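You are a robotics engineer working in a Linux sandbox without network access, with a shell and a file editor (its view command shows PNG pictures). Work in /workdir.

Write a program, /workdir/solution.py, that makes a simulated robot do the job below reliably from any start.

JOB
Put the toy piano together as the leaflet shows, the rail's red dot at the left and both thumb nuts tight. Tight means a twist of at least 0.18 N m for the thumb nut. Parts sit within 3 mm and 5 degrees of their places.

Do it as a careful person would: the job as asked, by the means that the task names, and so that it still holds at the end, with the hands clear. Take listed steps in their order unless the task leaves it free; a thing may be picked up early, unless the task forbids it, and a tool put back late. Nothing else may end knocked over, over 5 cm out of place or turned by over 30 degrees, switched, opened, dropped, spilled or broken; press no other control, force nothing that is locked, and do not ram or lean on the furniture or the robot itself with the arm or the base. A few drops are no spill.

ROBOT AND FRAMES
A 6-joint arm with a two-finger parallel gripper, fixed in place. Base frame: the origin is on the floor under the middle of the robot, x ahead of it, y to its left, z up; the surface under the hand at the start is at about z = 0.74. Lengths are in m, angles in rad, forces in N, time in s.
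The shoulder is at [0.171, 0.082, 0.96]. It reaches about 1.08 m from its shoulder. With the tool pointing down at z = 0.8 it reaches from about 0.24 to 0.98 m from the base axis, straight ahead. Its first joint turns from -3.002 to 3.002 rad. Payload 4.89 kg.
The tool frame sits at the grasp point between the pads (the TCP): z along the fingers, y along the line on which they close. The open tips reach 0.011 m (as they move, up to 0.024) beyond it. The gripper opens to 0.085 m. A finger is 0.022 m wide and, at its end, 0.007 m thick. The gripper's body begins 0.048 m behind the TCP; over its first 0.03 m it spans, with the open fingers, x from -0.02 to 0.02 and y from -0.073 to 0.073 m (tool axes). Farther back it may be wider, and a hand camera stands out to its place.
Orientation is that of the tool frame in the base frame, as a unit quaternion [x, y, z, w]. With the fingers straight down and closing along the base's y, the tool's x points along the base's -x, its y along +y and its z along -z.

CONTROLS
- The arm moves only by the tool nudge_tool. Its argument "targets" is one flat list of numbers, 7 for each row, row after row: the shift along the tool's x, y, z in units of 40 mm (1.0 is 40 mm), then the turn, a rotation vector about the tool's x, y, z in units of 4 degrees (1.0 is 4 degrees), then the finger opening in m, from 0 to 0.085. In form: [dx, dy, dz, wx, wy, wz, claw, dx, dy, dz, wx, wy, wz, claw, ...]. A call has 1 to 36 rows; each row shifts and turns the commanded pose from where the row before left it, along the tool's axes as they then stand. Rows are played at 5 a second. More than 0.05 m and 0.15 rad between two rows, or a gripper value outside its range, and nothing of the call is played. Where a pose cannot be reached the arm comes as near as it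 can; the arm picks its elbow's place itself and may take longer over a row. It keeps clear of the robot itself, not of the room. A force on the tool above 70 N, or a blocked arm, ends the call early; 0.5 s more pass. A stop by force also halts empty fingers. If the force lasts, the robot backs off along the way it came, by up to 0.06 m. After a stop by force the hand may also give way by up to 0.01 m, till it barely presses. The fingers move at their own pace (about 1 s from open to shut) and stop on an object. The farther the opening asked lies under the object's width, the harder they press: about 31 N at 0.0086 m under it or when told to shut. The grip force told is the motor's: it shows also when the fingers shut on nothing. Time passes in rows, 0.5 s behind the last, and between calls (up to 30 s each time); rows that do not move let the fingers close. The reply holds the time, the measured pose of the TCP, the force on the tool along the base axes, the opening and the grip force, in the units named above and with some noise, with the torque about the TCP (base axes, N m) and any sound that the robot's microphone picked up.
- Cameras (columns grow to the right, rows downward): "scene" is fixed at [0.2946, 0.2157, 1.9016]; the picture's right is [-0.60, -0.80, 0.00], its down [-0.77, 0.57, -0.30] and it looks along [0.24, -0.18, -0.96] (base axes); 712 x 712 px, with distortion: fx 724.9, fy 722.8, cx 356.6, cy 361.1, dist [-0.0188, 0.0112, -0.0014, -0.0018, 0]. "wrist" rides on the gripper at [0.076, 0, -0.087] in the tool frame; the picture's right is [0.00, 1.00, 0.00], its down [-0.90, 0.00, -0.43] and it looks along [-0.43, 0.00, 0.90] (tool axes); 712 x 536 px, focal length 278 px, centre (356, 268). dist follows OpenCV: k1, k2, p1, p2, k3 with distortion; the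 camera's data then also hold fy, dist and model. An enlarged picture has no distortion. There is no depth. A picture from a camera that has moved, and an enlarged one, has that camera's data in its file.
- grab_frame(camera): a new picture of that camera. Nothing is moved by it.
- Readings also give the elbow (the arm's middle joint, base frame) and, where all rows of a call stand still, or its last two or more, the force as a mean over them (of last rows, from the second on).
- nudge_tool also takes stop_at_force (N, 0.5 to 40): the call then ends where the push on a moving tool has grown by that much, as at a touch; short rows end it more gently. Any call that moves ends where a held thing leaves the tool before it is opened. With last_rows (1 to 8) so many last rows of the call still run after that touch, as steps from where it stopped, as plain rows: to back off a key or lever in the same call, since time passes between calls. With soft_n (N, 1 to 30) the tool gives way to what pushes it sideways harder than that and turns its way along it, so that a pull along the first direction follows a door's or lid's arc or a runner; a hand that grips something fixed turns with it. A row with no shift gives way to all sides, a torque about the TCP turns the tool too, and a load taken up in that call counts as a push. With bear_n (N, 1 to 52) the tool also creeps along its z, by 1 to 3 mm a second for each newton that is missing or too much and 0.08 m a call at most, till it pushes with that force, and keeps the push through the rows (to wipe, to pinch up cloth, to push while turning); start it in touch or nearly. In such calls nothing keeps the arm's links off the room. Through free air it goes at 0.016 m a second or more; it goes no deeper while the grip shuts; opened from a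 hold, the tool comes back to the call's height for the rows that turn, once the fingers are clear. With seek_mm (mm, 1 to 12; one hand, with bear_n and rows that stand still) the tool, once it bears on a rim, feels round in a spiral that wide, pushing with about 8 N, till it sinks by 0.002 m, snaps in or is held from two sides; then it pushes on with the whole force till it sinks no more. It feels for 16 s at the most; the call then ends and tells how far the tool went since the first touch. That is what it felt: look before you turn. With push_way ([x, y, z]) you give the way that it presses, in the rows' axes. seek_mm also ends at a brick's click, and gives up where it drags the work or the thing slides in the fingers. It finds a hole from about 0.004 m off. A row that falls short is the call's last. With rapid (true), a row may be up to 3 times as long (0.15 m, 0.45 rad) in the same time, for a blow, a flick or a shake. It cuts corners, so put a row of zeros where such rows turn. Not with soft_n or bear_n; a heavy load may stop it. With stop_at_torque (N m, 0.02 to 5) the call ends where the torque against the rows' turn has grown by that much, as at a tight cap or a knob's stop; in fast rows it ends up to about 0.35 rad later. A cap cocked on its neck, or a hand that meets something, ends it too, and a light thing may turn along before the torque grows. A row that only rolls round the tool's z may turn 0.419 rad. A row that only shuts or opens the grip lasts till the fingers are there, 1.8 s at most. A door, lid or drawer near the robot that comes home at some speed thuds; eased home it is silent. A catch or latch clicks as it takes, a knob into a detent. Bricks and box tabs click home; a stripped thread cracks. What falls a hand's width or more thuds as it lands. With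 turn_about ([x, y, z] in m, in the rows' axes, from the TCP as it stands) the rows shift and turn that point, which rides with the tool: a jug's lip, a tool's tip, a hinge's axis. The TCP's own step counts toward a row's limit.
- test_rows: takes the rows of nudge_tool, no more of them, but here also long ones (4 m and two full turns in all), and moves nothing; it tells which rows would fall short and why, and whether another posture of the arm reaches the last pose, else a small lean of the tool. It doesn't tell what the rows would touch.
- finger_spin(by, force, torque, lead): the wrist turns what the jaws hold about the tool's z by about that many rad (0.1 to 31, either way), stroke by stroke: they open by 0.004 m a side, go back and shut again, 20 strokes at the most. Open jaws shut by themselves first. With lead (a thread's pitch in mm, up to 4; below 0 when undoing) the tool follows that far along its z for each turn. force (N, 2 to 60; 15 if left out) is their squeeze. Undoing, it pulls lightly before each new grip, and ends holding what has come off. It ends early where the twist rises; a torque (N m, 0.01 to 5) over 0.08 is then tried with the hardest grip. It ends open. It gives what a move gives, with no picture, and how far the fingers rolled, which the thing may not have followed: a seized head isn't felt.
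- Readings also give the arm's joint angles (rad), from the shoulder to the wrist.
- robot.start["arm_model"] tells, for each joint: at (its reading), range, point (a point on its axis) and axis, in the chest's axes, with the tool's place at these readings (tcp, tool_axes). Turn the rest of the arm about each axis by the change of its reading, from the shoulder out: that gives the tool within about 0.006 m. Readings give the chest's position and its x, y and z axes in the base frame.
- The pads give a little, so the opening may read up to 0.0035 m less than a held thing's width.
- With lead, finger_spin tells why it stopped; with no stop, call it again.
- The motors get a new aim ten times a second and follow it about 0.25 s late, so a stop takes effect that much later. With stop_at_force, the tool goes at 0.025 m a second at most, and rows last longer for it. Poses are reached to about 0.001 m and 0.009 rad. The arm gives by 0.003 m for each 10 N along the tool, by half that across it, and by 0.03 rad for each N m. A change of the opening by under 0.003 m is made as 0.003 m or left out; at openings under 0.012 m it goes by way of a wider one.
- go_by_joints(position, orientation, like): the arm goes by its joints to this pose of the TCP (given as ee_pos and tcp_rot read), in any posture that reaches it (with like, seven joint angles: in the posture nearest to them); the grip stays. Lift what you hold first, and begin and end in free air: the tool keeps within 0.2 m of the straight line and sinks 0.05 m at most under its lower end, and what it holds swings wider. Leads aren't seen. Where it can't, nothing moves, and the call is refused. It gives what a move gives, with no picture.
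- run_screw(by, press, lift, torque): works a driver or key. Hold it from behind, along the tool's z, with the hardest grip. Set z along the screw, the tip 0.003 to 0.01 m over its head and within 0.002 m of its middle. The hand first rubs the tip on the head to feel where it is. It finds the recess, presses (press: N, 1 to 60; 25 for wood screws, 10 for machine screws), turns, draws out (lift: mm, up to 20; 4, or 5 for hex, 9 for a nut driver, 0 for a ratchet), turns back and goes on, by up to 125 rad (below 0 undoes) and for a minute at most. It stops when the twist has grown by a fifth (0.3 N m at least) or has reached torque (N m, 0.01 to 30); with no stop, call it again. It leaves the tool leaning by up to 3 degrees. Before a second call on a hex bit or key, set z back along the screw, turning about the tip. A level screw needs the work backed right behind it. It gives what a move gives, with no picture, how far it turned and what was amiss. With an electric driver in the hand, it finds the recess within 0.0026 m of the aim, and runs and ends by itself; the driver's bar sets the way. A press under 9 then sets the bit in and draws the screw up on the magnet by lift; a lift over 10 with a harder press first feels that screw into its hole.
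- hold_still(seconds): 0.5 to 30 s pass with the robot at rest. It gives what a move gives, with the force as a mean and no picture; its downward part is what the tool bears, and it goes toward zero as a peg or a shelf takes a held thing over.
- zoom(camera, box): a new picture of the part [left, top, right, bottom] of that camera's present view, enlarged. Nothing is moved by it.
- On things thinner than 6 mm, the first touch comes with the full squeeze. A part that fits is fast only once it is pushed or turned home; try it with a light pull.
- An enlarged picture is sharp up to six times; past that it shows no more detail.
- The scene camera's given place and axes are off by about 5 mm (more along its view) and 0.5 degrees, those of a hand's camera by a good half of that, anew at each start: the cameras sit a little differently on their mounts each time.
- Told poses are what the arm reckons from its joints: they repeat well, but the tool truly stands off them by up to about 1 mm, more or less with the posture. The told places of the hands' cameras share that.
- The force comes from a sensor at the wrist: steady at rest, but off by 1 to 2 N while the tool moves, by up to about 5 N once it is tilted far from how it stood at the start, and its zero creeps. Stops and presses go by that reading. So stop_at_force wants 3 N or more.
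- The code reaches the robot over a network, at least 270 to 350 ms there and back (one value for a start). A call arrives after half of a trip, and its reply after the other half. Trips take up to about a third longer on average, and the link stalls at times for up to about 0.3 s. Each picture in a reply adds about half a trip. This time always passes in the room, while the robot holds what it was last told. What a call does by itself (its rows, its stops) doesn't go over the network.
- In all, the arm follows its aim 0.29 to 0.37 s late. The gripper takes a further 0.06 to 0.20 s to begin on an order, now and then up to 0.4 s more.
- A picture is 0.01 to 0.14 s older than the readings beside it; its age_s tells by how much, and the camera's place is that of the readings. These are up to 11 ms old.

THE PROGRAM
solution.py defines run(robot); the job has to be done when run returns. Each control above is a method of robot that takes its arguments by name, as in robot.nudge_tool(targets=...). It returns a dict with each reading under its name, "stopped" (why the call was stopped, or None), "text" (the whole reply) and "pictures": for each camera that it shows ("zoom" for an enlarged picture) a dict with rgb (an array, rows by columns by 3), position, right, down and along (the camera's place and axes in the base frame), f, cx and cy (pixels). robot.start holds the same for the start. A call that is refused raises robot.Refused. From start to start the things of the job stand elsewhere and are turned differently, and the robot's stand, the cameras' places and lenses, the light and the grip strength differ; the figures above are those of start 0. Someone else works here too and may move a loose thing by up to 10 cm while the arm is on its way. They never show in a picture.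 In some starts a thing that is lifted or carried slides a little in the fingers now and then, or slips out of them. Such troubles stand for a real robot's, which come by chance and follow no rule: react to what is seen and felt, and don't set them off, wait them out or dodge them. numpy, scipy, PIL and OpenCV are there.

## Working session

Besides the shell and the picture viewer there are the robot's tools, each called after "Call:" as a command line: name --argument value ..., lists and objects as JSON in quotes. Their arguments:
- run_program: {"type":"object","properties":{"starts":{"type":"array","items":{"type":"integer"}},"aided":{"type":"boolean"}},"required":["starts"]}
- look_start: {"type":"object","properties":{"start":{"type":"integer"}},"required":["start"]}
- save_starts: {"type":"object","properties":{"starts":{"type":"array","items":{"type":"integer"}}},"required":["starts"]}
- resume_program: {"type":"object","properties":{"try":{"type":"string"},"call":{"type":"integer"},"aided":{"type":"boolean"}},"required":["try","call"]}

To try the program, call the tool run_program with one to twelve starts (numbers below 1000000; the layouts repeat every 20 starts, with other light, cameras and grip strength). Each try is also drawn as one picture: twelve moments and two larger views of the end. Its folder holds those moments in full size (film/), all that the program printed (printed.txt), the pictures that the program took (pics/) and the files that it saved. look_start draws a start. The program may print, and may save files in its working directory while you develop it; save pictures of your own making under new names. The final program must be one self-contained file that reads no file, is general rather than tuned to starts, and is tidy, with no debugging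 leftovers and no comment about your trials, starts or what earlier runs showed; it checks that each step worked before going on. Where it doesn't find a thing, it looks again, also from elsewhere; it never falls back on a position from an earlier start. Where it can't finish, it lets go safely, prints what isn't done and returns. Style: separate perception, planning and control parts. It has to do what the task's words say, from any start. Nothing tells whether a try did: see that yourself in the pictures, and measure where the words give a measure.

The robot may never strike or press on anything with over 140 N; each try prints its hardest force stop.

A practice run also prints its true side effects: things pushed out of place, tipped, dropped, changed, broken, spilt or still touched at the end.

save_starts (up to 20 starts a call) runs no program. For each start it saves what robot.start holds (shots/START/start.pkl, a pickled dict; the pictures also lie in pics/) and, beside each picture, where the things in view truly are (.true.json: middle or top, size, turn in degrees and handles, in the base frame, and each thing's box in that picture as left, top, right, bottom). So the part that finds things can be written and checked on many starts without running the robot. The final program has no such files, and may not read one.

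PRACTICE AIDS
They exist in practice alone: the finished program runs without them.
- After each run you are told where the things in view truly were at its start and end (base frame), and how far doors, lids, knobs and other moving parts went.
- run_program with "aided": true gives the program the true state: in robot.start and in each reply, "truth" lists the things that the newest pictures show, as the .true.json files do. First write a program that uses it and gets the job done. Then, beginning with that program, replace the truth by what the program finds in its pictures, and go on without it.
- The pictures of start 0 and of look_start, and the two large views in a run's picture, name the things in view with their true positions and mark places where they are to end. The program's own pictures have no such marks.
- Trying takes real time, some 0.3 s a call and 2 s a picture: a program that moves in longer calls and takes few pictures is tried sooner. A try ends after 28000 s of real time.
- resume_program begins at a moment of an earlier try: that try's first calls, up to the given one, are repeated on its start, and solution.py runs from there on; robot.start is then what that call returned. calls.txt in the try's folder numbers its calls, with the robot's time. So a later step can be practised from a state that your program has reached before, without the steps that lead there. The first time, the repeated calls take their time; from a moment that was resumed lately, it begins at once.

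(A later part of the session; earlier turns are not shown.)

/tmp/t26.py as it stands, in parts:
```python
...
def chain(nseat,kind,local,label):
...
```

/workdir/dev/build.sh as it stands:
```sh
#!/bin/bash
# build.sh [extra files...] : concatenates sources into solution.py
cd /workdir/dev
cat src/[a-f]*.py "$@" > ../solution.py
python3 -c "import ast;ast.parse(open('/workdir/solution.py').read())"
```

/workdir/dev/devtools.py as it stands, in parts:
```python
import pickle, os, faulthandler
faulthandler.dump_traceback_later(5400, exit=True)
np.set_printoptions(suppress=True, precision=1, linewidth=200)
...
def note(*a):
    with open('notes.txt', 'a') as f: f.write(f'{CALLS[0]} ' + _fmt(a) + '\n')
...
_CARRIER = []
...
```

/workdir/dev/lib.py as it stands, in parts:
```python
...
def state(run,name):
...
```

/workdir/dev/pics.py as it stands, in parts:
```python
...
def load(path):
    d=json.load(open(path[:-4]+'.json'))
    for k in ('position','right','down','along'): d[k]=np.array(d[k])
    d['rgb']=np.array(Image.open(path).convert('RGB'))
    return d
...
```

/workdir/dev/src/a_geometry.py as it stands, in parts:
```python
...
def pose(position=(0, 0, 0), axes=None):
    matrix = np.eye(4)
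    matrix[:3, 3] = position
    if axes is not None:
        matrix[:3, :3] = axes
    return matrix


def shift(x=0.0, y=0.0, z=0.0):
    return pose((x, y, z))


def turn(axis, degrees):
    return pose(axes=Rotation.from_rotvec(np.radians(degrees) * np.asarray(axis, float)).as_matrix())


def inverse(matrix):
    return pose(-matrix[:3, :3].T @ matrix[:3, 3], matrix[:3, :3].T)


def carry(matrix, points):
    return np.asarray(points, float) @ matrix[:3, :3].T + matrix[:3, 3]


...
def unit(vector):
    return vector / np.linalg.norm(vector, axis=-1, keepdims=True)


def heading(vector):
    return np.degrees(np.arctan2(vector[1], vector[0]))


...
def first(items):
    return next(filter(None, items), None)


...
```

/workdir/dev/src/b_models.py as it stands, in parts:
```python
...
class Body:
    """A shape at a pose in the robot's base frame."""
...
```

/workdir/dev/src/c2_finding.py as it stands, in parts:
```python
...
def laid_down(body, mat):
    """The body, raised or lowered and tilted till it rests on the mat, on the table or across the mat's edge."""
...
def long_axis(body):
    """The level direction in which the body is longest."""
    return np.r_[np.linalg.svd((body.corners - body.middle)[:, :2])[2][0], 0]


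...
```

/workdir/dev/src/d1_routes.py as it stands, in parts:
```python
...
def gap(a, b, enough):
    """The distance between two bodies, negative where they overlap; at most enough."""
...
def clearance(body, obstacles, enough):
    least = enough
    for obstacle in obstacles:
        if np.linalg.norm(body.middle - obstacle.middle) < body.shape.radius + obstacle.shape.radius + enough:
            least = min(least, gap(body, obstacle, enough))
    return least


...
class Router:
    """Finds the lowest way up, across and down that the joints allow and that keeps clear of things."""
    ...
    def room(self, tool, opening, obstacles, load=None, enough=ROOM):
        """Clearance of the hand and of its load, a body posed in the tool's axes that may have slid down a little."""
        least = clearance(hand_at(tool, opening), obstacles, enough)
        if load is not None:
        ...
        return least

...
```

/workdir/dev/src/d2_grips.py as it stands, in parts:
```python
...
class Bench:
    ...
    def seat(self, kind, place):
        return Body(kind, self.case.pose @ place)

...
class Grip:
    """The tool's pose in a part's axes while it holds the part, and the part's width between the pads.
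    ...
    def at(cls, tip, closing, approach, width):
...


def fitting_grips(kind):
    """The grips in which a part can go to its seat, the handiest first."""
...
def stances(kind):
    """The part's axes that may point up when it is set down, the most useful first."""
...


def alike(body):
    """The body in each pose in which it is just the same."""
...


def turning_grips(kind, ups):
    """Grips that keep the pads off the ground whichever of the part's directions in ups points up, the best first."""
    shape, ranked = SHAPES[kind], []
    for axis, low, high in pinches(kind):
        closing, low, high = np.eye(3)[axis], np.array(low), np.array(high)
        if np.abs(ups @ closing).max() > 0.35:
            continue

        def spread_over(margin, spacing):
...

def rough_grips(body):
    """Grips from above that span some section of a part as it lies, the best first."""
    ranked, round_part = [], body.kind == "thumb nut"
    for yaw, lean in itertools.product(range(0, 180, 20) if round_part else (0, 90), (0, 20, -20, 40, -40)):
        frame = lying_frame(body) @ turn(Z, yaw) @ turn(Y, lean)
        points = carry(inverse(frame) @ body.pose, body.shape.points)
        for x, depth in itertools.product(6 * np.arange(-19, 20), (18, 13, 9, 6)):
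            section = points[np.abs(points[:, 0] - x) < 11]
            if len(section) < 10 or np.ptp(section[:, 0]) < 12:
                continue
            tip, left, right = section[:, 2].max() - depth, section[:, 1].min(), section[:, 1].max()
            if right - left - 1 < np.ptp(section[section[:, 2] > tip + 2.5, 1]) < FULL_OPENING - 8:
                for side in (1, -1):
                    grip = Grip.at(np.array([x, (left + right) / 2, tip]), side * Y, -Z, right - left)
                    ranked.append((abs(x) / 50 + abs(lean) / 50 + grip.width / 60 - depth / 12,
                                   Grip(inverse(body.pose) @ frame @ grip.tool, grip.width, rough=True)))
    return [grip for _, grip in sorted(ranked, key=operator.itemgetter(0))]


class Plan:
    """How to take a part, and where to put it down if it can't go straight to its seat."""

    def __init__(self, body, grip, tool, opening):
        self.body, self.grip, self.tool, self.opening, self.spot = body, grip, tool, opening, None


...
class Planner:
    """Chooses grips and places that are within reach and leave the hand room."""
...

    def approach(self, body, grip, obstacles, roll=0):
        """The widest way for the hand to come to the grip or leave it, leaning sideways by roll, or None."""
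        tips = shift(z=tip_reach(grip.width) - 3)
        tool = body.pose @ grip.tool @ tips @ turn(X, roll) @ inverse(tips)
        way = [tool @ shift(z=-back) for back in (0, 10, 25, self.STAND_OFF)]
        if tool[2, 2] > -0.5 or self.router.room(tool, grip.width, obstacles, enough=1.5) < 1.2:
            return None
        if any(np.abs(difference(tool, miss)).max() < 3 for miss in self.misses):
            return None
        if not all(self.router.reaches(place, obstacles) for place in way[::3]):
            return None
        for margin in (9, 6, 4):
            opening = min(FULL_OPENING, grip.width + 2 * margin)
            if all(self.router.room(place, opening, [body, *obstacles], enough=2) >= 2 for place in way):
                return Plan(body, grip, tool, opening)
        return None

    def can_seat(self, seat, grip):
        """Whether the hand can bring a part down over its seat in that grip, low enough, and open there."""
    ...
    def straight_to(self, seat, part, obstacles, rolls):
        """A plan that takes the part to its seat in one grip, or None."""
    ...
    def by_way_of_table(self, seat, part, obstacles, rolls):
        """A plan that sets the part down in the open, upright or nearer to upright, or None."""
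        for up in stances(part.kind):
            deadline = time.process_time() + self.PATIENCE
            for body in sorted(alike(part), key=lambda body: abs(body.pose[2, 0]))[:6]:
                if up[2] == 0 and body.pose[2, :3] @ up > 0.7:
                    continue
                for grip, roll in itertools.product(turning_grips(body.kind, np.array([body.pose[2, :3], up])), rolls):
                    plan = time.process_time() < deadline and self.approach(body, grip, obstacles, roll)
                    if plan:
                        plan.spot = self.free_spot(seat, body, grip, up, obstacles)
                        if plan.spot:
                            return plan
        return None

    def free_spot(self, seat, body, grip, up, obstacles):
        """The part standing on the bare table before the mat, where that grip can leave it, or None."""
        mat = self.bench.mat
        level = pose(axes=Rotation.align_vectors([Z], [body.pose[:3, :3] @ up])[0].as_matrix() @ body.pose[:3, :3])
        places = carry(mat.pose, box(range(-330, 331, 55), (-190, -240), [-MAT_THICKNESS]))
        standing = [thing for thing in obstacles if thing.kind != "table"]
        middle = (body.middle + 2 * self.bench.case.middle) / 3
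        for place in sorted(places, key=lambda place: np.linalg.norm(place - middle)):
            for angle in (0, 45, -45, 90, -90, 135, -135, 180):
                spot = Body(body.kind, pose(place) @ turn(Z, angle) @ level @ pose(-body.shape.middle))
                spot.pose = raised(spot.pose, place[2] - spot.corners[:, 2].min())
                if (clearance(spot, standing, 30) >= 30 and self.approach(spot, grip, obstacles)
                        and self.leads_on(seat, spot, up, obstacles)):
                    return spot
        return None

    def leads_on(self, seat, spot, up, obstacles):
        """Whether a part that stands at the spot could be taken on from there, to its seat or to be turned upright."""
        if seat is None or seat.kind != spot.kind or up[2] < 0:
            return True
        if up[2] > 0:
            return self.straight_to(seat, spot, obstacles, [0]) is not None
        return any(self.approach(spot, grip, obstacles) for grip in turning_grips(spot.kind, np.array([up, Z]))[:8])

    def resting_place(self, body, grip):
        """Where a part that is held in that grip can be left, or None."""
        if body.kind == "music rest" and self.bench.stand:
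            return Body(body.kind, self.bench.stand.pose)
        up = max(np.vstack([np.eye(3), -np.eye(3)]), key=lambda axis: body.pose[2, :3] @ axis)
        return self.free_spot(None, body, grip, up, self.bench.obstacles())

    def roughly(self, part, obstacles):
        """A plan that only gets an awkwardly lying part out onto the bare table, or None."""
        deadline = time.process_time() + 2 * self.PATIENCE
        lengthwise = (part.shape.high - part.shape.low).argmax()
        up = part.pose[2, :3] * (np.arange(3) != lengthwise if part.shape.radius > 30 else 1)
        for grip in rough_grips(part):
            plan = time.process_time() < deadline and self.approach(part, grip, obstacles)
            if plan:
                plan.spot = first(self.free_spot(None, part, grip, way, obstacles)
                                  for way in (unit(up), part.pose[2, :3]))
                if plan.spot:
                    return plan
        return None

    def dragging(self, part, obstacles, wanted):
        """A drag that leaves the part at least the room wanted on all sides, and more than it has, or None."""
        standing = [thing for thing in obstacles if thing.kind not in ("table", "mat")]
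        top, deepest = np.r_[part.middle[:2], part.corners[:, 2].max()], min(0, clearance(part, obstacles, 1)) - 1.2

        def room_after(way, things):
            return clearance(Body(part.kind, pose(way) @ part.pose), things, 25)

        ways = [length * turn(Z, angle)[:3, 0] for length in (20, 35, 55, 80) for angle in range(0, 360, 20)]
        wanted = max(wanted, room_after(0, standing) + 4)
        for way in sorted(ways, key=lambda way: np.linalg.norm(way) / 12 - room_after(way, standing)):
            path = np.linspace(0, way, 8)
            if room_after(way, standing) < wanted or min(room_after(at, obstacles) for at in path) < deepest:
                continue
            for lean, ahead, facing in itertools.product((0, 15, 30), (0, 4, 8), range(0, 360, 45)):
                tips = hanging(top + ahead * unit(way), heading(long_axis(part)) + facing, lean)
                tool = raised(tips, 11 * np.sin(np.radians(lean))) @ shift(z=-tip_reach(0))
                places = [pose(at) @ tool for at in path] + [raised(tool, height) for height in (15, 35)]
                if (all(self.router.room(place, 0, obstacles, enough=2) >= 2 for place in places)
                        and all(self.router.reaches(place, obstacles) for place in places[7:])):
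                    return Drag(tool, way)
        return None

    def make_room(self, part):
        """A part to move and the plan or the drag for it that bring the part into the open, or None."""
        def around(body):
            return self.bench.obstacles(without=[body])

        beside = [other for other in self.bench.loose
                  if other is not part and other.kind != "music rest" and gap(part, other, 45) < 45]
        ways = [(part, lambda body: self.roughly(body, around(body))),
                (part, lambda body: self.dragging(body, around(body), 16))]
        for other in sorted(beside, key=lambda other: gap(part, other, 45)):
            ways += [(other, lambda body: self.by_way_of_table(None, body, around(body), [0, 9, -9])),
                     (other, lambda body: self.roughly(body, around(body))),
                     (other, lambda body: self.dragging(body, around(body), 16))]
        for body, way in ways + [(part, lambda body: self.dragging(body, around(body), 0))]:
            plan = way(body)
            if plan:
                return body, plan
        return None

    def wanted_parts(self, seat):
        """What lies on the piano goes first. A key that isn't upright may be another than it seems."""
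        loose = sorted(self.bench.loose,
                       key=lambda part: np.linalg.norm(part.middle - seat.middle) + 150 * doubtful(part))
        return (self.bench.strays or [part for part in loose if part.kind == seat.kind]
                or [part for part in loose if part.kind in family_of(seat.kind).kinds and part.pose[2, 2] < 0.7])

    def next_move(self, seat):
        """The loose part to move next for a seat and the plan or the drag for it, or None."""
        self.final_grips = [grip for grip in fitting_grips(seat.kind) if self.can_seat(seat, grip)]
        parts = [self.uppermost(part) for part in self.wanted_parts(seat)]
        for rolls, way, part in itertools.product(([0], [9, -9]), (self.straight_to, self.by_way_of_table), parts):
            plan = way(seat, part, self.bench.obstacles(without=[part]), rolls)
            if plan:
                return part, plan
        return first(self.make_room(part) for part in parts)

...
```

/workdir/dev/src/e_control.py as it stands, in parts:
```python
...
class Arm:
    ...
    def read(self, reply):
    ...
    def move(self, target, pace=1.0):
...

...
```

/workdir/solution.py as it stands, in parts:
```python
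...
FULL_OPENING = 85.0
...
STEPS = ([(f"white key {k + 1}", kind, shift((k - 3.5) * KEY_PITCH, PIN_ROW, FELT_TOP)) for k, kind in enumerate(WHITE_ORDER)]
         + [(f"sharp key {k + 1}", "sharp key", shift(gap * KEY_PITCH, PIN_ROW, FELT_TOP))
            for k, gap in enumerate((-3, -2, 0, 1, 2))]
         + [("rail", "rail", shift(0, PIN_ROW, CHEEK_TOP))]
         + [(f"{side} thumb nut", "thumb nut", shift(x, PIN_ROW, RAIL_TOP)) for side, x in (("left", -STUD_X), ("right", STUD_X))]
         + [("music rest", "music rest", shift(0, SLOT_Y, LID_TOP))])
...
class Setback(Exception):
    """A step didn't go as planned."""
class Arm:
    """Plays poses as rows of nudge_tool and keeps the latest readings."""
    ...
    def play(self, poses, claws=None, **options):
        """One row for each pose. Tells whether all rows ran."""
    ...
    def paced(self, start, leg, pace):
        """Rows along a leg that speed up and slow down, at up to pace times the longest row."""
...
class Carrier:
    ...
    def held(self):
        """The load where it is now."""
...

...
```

```bash
cd /workdir; cat > /tmp/sub.py <<'E'
def sub(p, a, b, n=1):
    p='/workdir/dev/src/'+p if '/' not in p else p
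    s=open(p).read(); assert s.count(a)>=1, (p,a); open(p,'w').write(s.replace(a,b) if n==0 else s.replace(a,b,n))
def between_(p, a, b, new):
    p='/workdir/dev/src/'+p if '/' not in p else p
    s=open(p).read(); i=s.index(a); j=s.index(b,i) if b else len(s); open(p,'w').write(s[:i]+new+s[j:])
E
python3 - <<'E'
exec(open('/tmp/sub.py').read()); P='d2_grips.py'
between_(P,'def rough_grips','class Plan:','''def rough_grips(body, yaws):
    """Grips from above that span some section of a part as it lies, square to one of the headings, the best first."""
    ranked = []
    for yaw, lean in itertools.product(yaws, (0, 15, -15, 30, -30, 45, -45)):
        frame = pose(body.middle) @ turn(Z, yaw) @ turn(Y, lean)
        points = carry(inverse(frame) @ body.pose, body.shape.points)
        for x, depth in itertools.product(np.linspace(-1, 1, 25) * body.shape.radius, (18, 13, 10, 8, 6)):
            section = points[np.abs(points[:, 0] - x) < 11]
            if len(section) < 10 or np.ptp(section[:, 0]) < min(12, 0.6 * np.ptp(points[:, 0])):
                continue
            tip, left, right = section[:, 2].max() - depth, section[:, 1].min(), section[:, 1].max()
            if right - left - 1 < np.ptp(section[section[:, 2] > tip + 2.5, 1]) < FULL_OPENING - 8:
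                for side in (1, -1):
                    grip = Grip.at(np.array([x, (left + right) / 2, tip]), side * Y, -Z, right - left)
                    ranked.append((abs(x) / body.shape.radius + abs(lean) / 50 + grip.width / 60 - depth / 12,
                                   Grip(inverse(body.pose) @ frame @ grip.tool, grip.width, rough=True)))
    return [grip for _, grip in sorted(ranked, key=operator.itemgetter(0))]


''')
sub(P,"def approach(self, body, grip, obstacles, roll=0):","def approach(self, body, grip, obstacles, roll=0, spare=2.0):")
sub(P,"enough=1.5) < 1.2:","enough=spare) < 0.6 * spare:")
sub(P,"[body, *obstacles], enough=2) >= 2 for place","[body, *obstacles], enough=spare) >= spare for place")
sub(P,"self.leads_on(seat, spot, up, obstacles)","self.leads_on(seat, spot, obstacles)")
between_(P,'    def leads_on','    def resting_place','''    def leads_on(self, seat, spot, obstacles):
        """Whether a part that stands at the spot could be taken on from there, to its seat or to be turned further."""
        up = spot.pose[2, :3]
        if seat is None or seat.kind != spot.kind or np.abs(up).max() < 0.97:
            return True
        if up[2] > 0.97:
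            return self.straight_to(seat, spot, obstacles, [0]) is not None
        return any(self.approach(body, grip, obstacles) for body in sorted(alike(spot), key=tilt_of_x)[:1]
                   for stance in stances(spot.kind) if abs(stance @ up) < 0.9
                   for grip in turning_grips(spot.kind, np.array([body.pose[2, :3], stance]))[:8])

''')
sub(P,"sorted(alike(part), key=lambda body: abs(body.pose[2, 0]))[:6]","sorted(alike(part), key=tilt_of_x)[:6]")
sub(P,'def turning_grips','''def tilt_of_x(body):
    return abs(body.pose[2, 0])


def turning_grips''')
between_(P,'    def roughly','    def dragging','''    def roughly(self, seat, part, obstacles, spare):
        """A plan that only gets an awkwardly lying part out onto the bare table, or None."""
        deadline, up = time.process_time() + 3 * self.PATIENCE, part.pose[2, :3]
        if part.kind == "thumb nut":
            yaws, ups = heading(self.bench.case.pose[:3, 0]) + np.arange(0, 180, 30), [up]
        else:
            yaws = heading(long_axis(part)) + np.array([0, 90])
            ups = [unit(up * (np.arange(3) != (part.shape.high - part.shape.low).argmax()) + 1e-3), up]
        for grip in rough_grips(part, yaws):
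            plan = time.process_time() < deadline and self.approach(part, grip, obstacles, spare=spare)
            if plan:
                plan.spot = first(self.free_spot(seat, part, grip, way, obstacles) for way in ups)
                if plan.spot:
                    return plan
        return None

''')
between_(P,'    def make_room','    def wanted_parts','''    def ways_out(self, seat, part):
        """Ways to bring a part into the open, the plainest first: a part to move and its plan or drag, if it has one."""
        obstacles = self.bench.obstacles(without=[part])
        yield part, self.roughly(seat, part, obstacles, 2.0)
        yield part, self.dragging(part, obstacles, 16)
        for other in sorted(self.bench.loose, key=lambda other: gap(part, other, 45)):
            if other is not part and other.kind != "music rest" and gap(part, other, 45) < 45:
                around = self.bench.obstacles(without=[other])
                yield other, (self.by_way_of_table(None, other, around, [0, 9, -9])
                              or self.roughly(None, other, around, 2.0) or self.dragging(other, around, 16))
        yield part, self.roughly(seat, part, obstacles, 0.3) or self.dragging(part, obstacles, 0)

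''')
sub(P,"return first(self.make_room(part) for part in parts)","return first(move for part in parts for move in self.ways_out(seat, part) if move[1])")
E
cat > /tmp/t27.py <<'E'
exec(open('/tmp/t26.py').read().split('T=[')[0])
T=[(14,'thumb nut',shift(-80,39.2,34),'trough'),(14,'thumb nut',shift(-105,39.2,34)@turn(Z,11),'trough'),(8,'sharp key',shift(-30,15,38.3)@turn(Z,20)@turn(Y,90),'sharp side on keys'),(8,'sharp key',shift(30,-118,0)@turn(Z,-90)@turn(Y,90),'sharp side at front'),
(14,'thumb nut',shift(-30,-200,0)@turn(X,180),'nut upside down'),(14,'thumb nut',shift(-30,-200,0)@turn(Z,40)@turn(X,90),'nut side'),(8,'sharp key',shift(-30,-200,0)@turn(Z,70)@turn(Y,180),'sharp upside down'),(8,'sharp key',shift(-130,50,0)@turn(Y,-90),'sharp side against cheek')]
for t in T[int(sys.argv[1])::2]: chain(*t)
E
export OMP_NUM_THREADS=1 OPENBLAS_NUM_THREADS=1; (timeout 560 python3 /tmp/t27.py 0 > /tmp/o0.txt 2>&1 & timeout 560 python3 /tmp/t27.py 1 > /tmp/o1.txt 2>&1; wait); cat /tmp/o0.txt /tmp/o1.txt
```

```text
trough rough w25 [-0.  0.  1.] 17s | straight 0s
sharp side on keys rough w31 [-1.  0.  0.] 1s | rough w31 [-1.  0.  0.] 1s | rough w31 [-1.  0.  0.] 1s | rough w31 [-1.  0.  0.] 1s | rough w31 [-1.  0.  0.] 1s | rough w31 [-1.  0.  0.] 1s
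nut upside down table w25 [ 0.  1. -0.] 0s | table w25 [-0. -0.  1.] 0s | straight 0s
sharp upside down rough w11 [ 0.  0. -1.] 1s | rough w11 [ 0.  0. -1.] 1s | rough w11 [ 0.  0. -1.] 1s | rough w11 [ 0.  0. -1.] 1s | rough w11 [ 0.  0. -1.] 1s | rough w11 [ 0.  0. -1.] 1s
trough rough w26 [-0.  0.  1.] 15s | straight 0s
sharp side at front rough w77 [-1.  0.  0.] 3s | table w75 [0. 0. 1.] 0s | straight 0s
nut side rough w19 [-0.  1. -0.] 0s | table w25 [-0. -0.  1.] 0s | straight 0s
sharp side against cheek drag 55 3s | rough w31 [1. 0. 0.] 1s | table w75 [-0. -0.  1.] 0s | straight 0s
```

```bash
cd /workdir; cat > /tmp/t28.py <<'E'
exec(open('/tmp/t26.py').read().split('T=[')[0])
for loc,up in ((shift(-30,15,38.3)@turn(Z,20)@turn(Y,90),Z),(shift(-30,-200,0)@turn(Z,70)@turn(Y,180),X)):
    b=state('024*254','8'); pl=Planner(Router(b.kin),b); b.loose.remove(next(x for x in b.loose if x.kind=='sharp key'))
    part=Body('sharp key',b.case.pose@loc)
    if loc[2,3]==0: part=laid_down(part,b.mat)
    seat=b.seat(*STEPS[8][1:]); pl.final_grips=[g for g in fitting_grips(seat.kind) if pl.can_seat(seat,g)]; ob=b.obstacles()
    part=pl.roughly(seat,part,ob,2).spot; print(part.pose, pl.leads_on(seat,part,ob))
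    G=turning_grips('sharp key',np.array([part.pose[2,:3],up])); print(len(G))
    for g in G[:20]:
        p=pl.approach(part,g,ob); t=part.pose@g.tool
        print(g.tool[:3,2],g.tool[:3,3],bool(p),pl.router.room(t,g.width,ob,enough=3),[round(pl.router.room(t@shift(z=-k),g.width+8,[part,*ob],enough=3),1) for k in (0,10,25)], p and bool(pl.free_spot(seat,part,g,up,ob)),p and bool(pl.free_spot(None,part,g,up,ob)))
E
python3 /tmp/t28.py
```

```text
[[  0.     0.42   0.91 420.63]
 [  0.     0.91  -0.42 159.66]
 [ -1.     0.     0.   745.33]
 [  0.     0.     0.     1.  ]] True
6
[ 0.71  0.   -0.71] [-14.63 -25.75  20.39] False 1.2054186839079648 [np.float64(1.2), np.float64(2.2), 3] None None
[ 0.71  0.   -0.71] [-14.63 -25.75  20.39] False -10.37951603798556 [np.float64(-10.4), np.float64(-11.2), np.float64(-6.9)] None None
[ 0.59  0.   -0.81] [-14.45 -25.75  20.88] False -10.290173934208497 [np.float64(-10.3), np.float64(-9.7), np.float64(-4.9)] None None
[ 0.59  0.   -0.81] [-14.45 -25.75  20.88] False -7.458061807795613 [np.float64(-7.5), np.float64(-7.3), np.float64(-10.2)] None None
[ 0.81  0.   -0.59] [-15.32 -25.75  19.65] True 2.682280210099183 [3, 3, 3] False False
[ 0.81  0.   -0.59] [-15.32 -25.75  19.65] False -6.233307147223741 [np.float64(-6.2), np.float64(-0.2), 3] None None
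[[ -0.94   0.34  -0.   431.15]
 [  0.34   0.94   0.   154.61]
 [  0.     0.    -1.   767.74]
 [  0.     0.     0.     1.  ]] True
6
[-0.71  0.    0.71] [ 14.63 -25.75   5.05] False 3 [3, 3, 3] None None
[-0.71  0.    0.71] [ 14.63 -25.75   5.05] False 3 [3, 3, 3] None None
[-0.59  0.    0.81] [ 14.45 -25.75   5.52] False 3 [3, 3, 3] None None
[-0.59  0.    0.81] [ 14.45 -25.75   5.52] False 3 [3, 3, 3] None None
[-0.81  0.    0.59] [ 15.32 -25.75   6.75] False -2.939246392044364 [np.float64(-2.9), np.float64(2.9), 3] None None
[-0.81  0.    0.59] [ 15.32 -25.75   6.75] False 3 [3, 3, 3] None None
```

```bash
cd /workdir; python3 - <<'E'
exec(open('/tmp/sub.py').read()); P='d2_grips.py'
between_(P,'        return any(self.approach(body, grip, obstacles) for body in sorted(alike(spot)','    def resting_place','''        return self.by_way_of_table(seat, spot, obstacles, [0]) is not None

''')
sub(P,'''        middle = (body.middle + 2 * self.bench.case.middle) / 3
        for place in sorted(places, key=lambda place: np.linalg.norm(place - middle)):
''','''        middle, deadline = (body.middle + 2 * self.bench.case.middle) / 3, time.process_time() + self.PATIENCE
        for place in sorted(places, key=lambda place: np.linalg.norm(place - middle)):
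''')
sub(P,'''                if (clearance(spot, standing, 30) >= 30 and self.approach(spot, grip, obstacles)
                        and self.leads_on(seat, spot, obstacles)):
''','''                if (time.process_time() < deadline and clearance(spot, standing, 30) >= 30
                        and self.approach(spot, grip, obstacles) and self.leads_on(seat, spot, obstacles)):
''')
sub(P,"sorted(alike(part), key=tilt_of_x)[:6]","sorted(alike(part), key=lambda body: abs(body.pose[2, 0]))[:6]")
between_(P,'def tilt_of_x','def turning_grips','')
E
export OMP_NUM_THREADS=1 OPENBLAS_NUM_THREADS=1; (timeout 560 python3 /tmp/t27.py 0 > /tmp/o0.txt 2>&1 & timeout 560 python3 /tmp/t27.py 1 > /tmp/o1.txt 2>&1; wait); cat /tmp/o0.txt /tmp/o1.txt;  (timeout 260 python3 /tmp/t26.py 0 > /tmp/o0.txt 2>&1 & timeout 260 python3 /tmp/t26.py 1 > /tmp/o1.txt 2>&1; wait); cat /tmp/o0.txt /tmp/o1.txt | cut -c1-200
```

```text
trough rough w25 [-0.  0.  1.] 19s | straight 0s
sharp side on keys rough w31 [-1.  0.  0.] 2s | table w75 [-0. -0.  1.] 0s | straight 0s
nut upside down table w25 [ 0.  1. -0.] 0s | table w25 [-0. -0.  1.] 0s | straight 0s
sharp upside down rough w11 [ 0.  0. -1.] 4s | table w75 [ 1.  0. -0.] 0s | table w75 [-0.  0.  1.] 0s | straight 0s
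trough rough w26 [-0.  0.  1.] 17s | straight 0s
sharp side at front rough w77 [-1.  0.  0.] 3s | table w75 [0. 0. 1.] 0s | straight 0s
nut side rough w19 [-0.  1. -0.] 0s | table w25 [-0. -0.  1.] 0s | straight 0s
sharp side against cheek drag 55 3s | rough w31 [1. 0. 0.] 1s | table w75 [-0. -0.  1.] 0s | straight 0s
rail side table w14 [ 1. -0. -0.] 1s | table w26 [0. 0. 1.] 0s | straight 0s
rail on sharps straight 0s
rest flat table w76 [ 1. -0. -0.] 1s | table w6 [ 0. -0.  1.] 0s | straight 0s
rest on keys table w76 [ 1.  0. -0.] 0s | table w6 [ 0. -0.  1.] 0s | straight 0s
nut against cheek rough w25 [-0.  0.  1.] 6s | straight 0s
nut on keys rough w28 [-0.4  0.   0.9] 4s | straight 0s
sharp against cheek drag 35 9s | straight 0s
sharp side at front rough w77 [-1.  0.  0.] 3s | table w75 [0. 0. 1.] 0s | straight 0s
white side against cheek NO PLAN 16s
white upside down table w17 [ 0.  1. -0.] 0s | table w17 [0. 0. 1.] 0s | straight 0s
rail upside down table w26 [1. 0. 0.] 0s | straight 0s
rail against front drag 35 18s | straight 0s
rest flat other table w76 [ 1.  0. -0.] 0s | table w6 [ 0. -0.  1.] 0s | straight 0s
rest on lid table w76 [ 1.  0. -0.] 0s | table w6 [ 0. -0.  1.] 0s | straight 0s
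nut against back rough w25 [-0.  0.  1.] 8s | straight 0s
nut behind rail rough w25 [-0.  0.  1.] 18s | straight 0s
sharp side on keys rough w31 [-1.  0.  0.] 2s | table w75 [-0. -0.  1.] 0s | straight 0s
white against cheek drag 35 10s | straight 0s
white diamond rough w24 [-0.7  0.   0.7] 0s | rough w24 [-0.7  0.   0.7] 0s | rough w24 [-0.7  0.   0.7] 0s | rough w24 [-0.7  0.   0.7] 0s | rough w24 [-0.7  0.   0.7] 0s | rough w24 [-0.7  0.   0.7]
```

```bash
cd /workdir; cat > dev/x8.py <<'E'

import random as _random
_INJ = dict(steps=set(), R=None)
_travel = Arm.travel
def _inj_travel(self, legs, pace=1.0, claw=None):
    c = _CARRIER[0]; n = len(c.bench.seated)
    if self.hold is not None and c.load and len(legs) == 3 and n in _INJ['steps']:
        rows, start = [], self.tool
        for leg in legs: rows += self.paced(start, leg, pace); start = leg[-1]
        if len(rows) > 4:
            _INJ['steps'].discard(n)
            k = _INJ['R'].randrange(2, len(rows) + 1); rows = (rows + rows[-1:] * 2)[:k + 2]; k = max(0, k - 2)
            self.hold = None
            self.play(rows, [self.claw] * k + [min(85, c.width + 8)] * (len(rows) - k))
            note('SETBACK-INJECT', c.load.kind, carry(inverse(c.bench.case.pose), c.held.middle))
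            raise Setback('the part was let go (test)')
    return _travel(self, legs, pace, claw)
Arm.travel = _inj_travel
_run2 = run
def run(robot):
    R = _INJ['R'] = _random.Random(int(abs(robot.start['pictures']['scene']['position'][0]) * 1e5))
    _INJ['steps'] = {R.randrange(8), R.randrange(8, 13), R.choice([14, 15]), R.choice([13, 16])}
    note('inject at', sorted(_INJ['steps']))
    _run2(robot)
E
sed -i 's/dump_traceback_later(5400/dump_traceback_later(9000/' dev/devtools.py; dev/build.sh devtools.py x8.py; python3 -m pyflakes solution.py 2>/dev/null | head; cp -r dev/src backup/src_07
```

```text
(no output)
```

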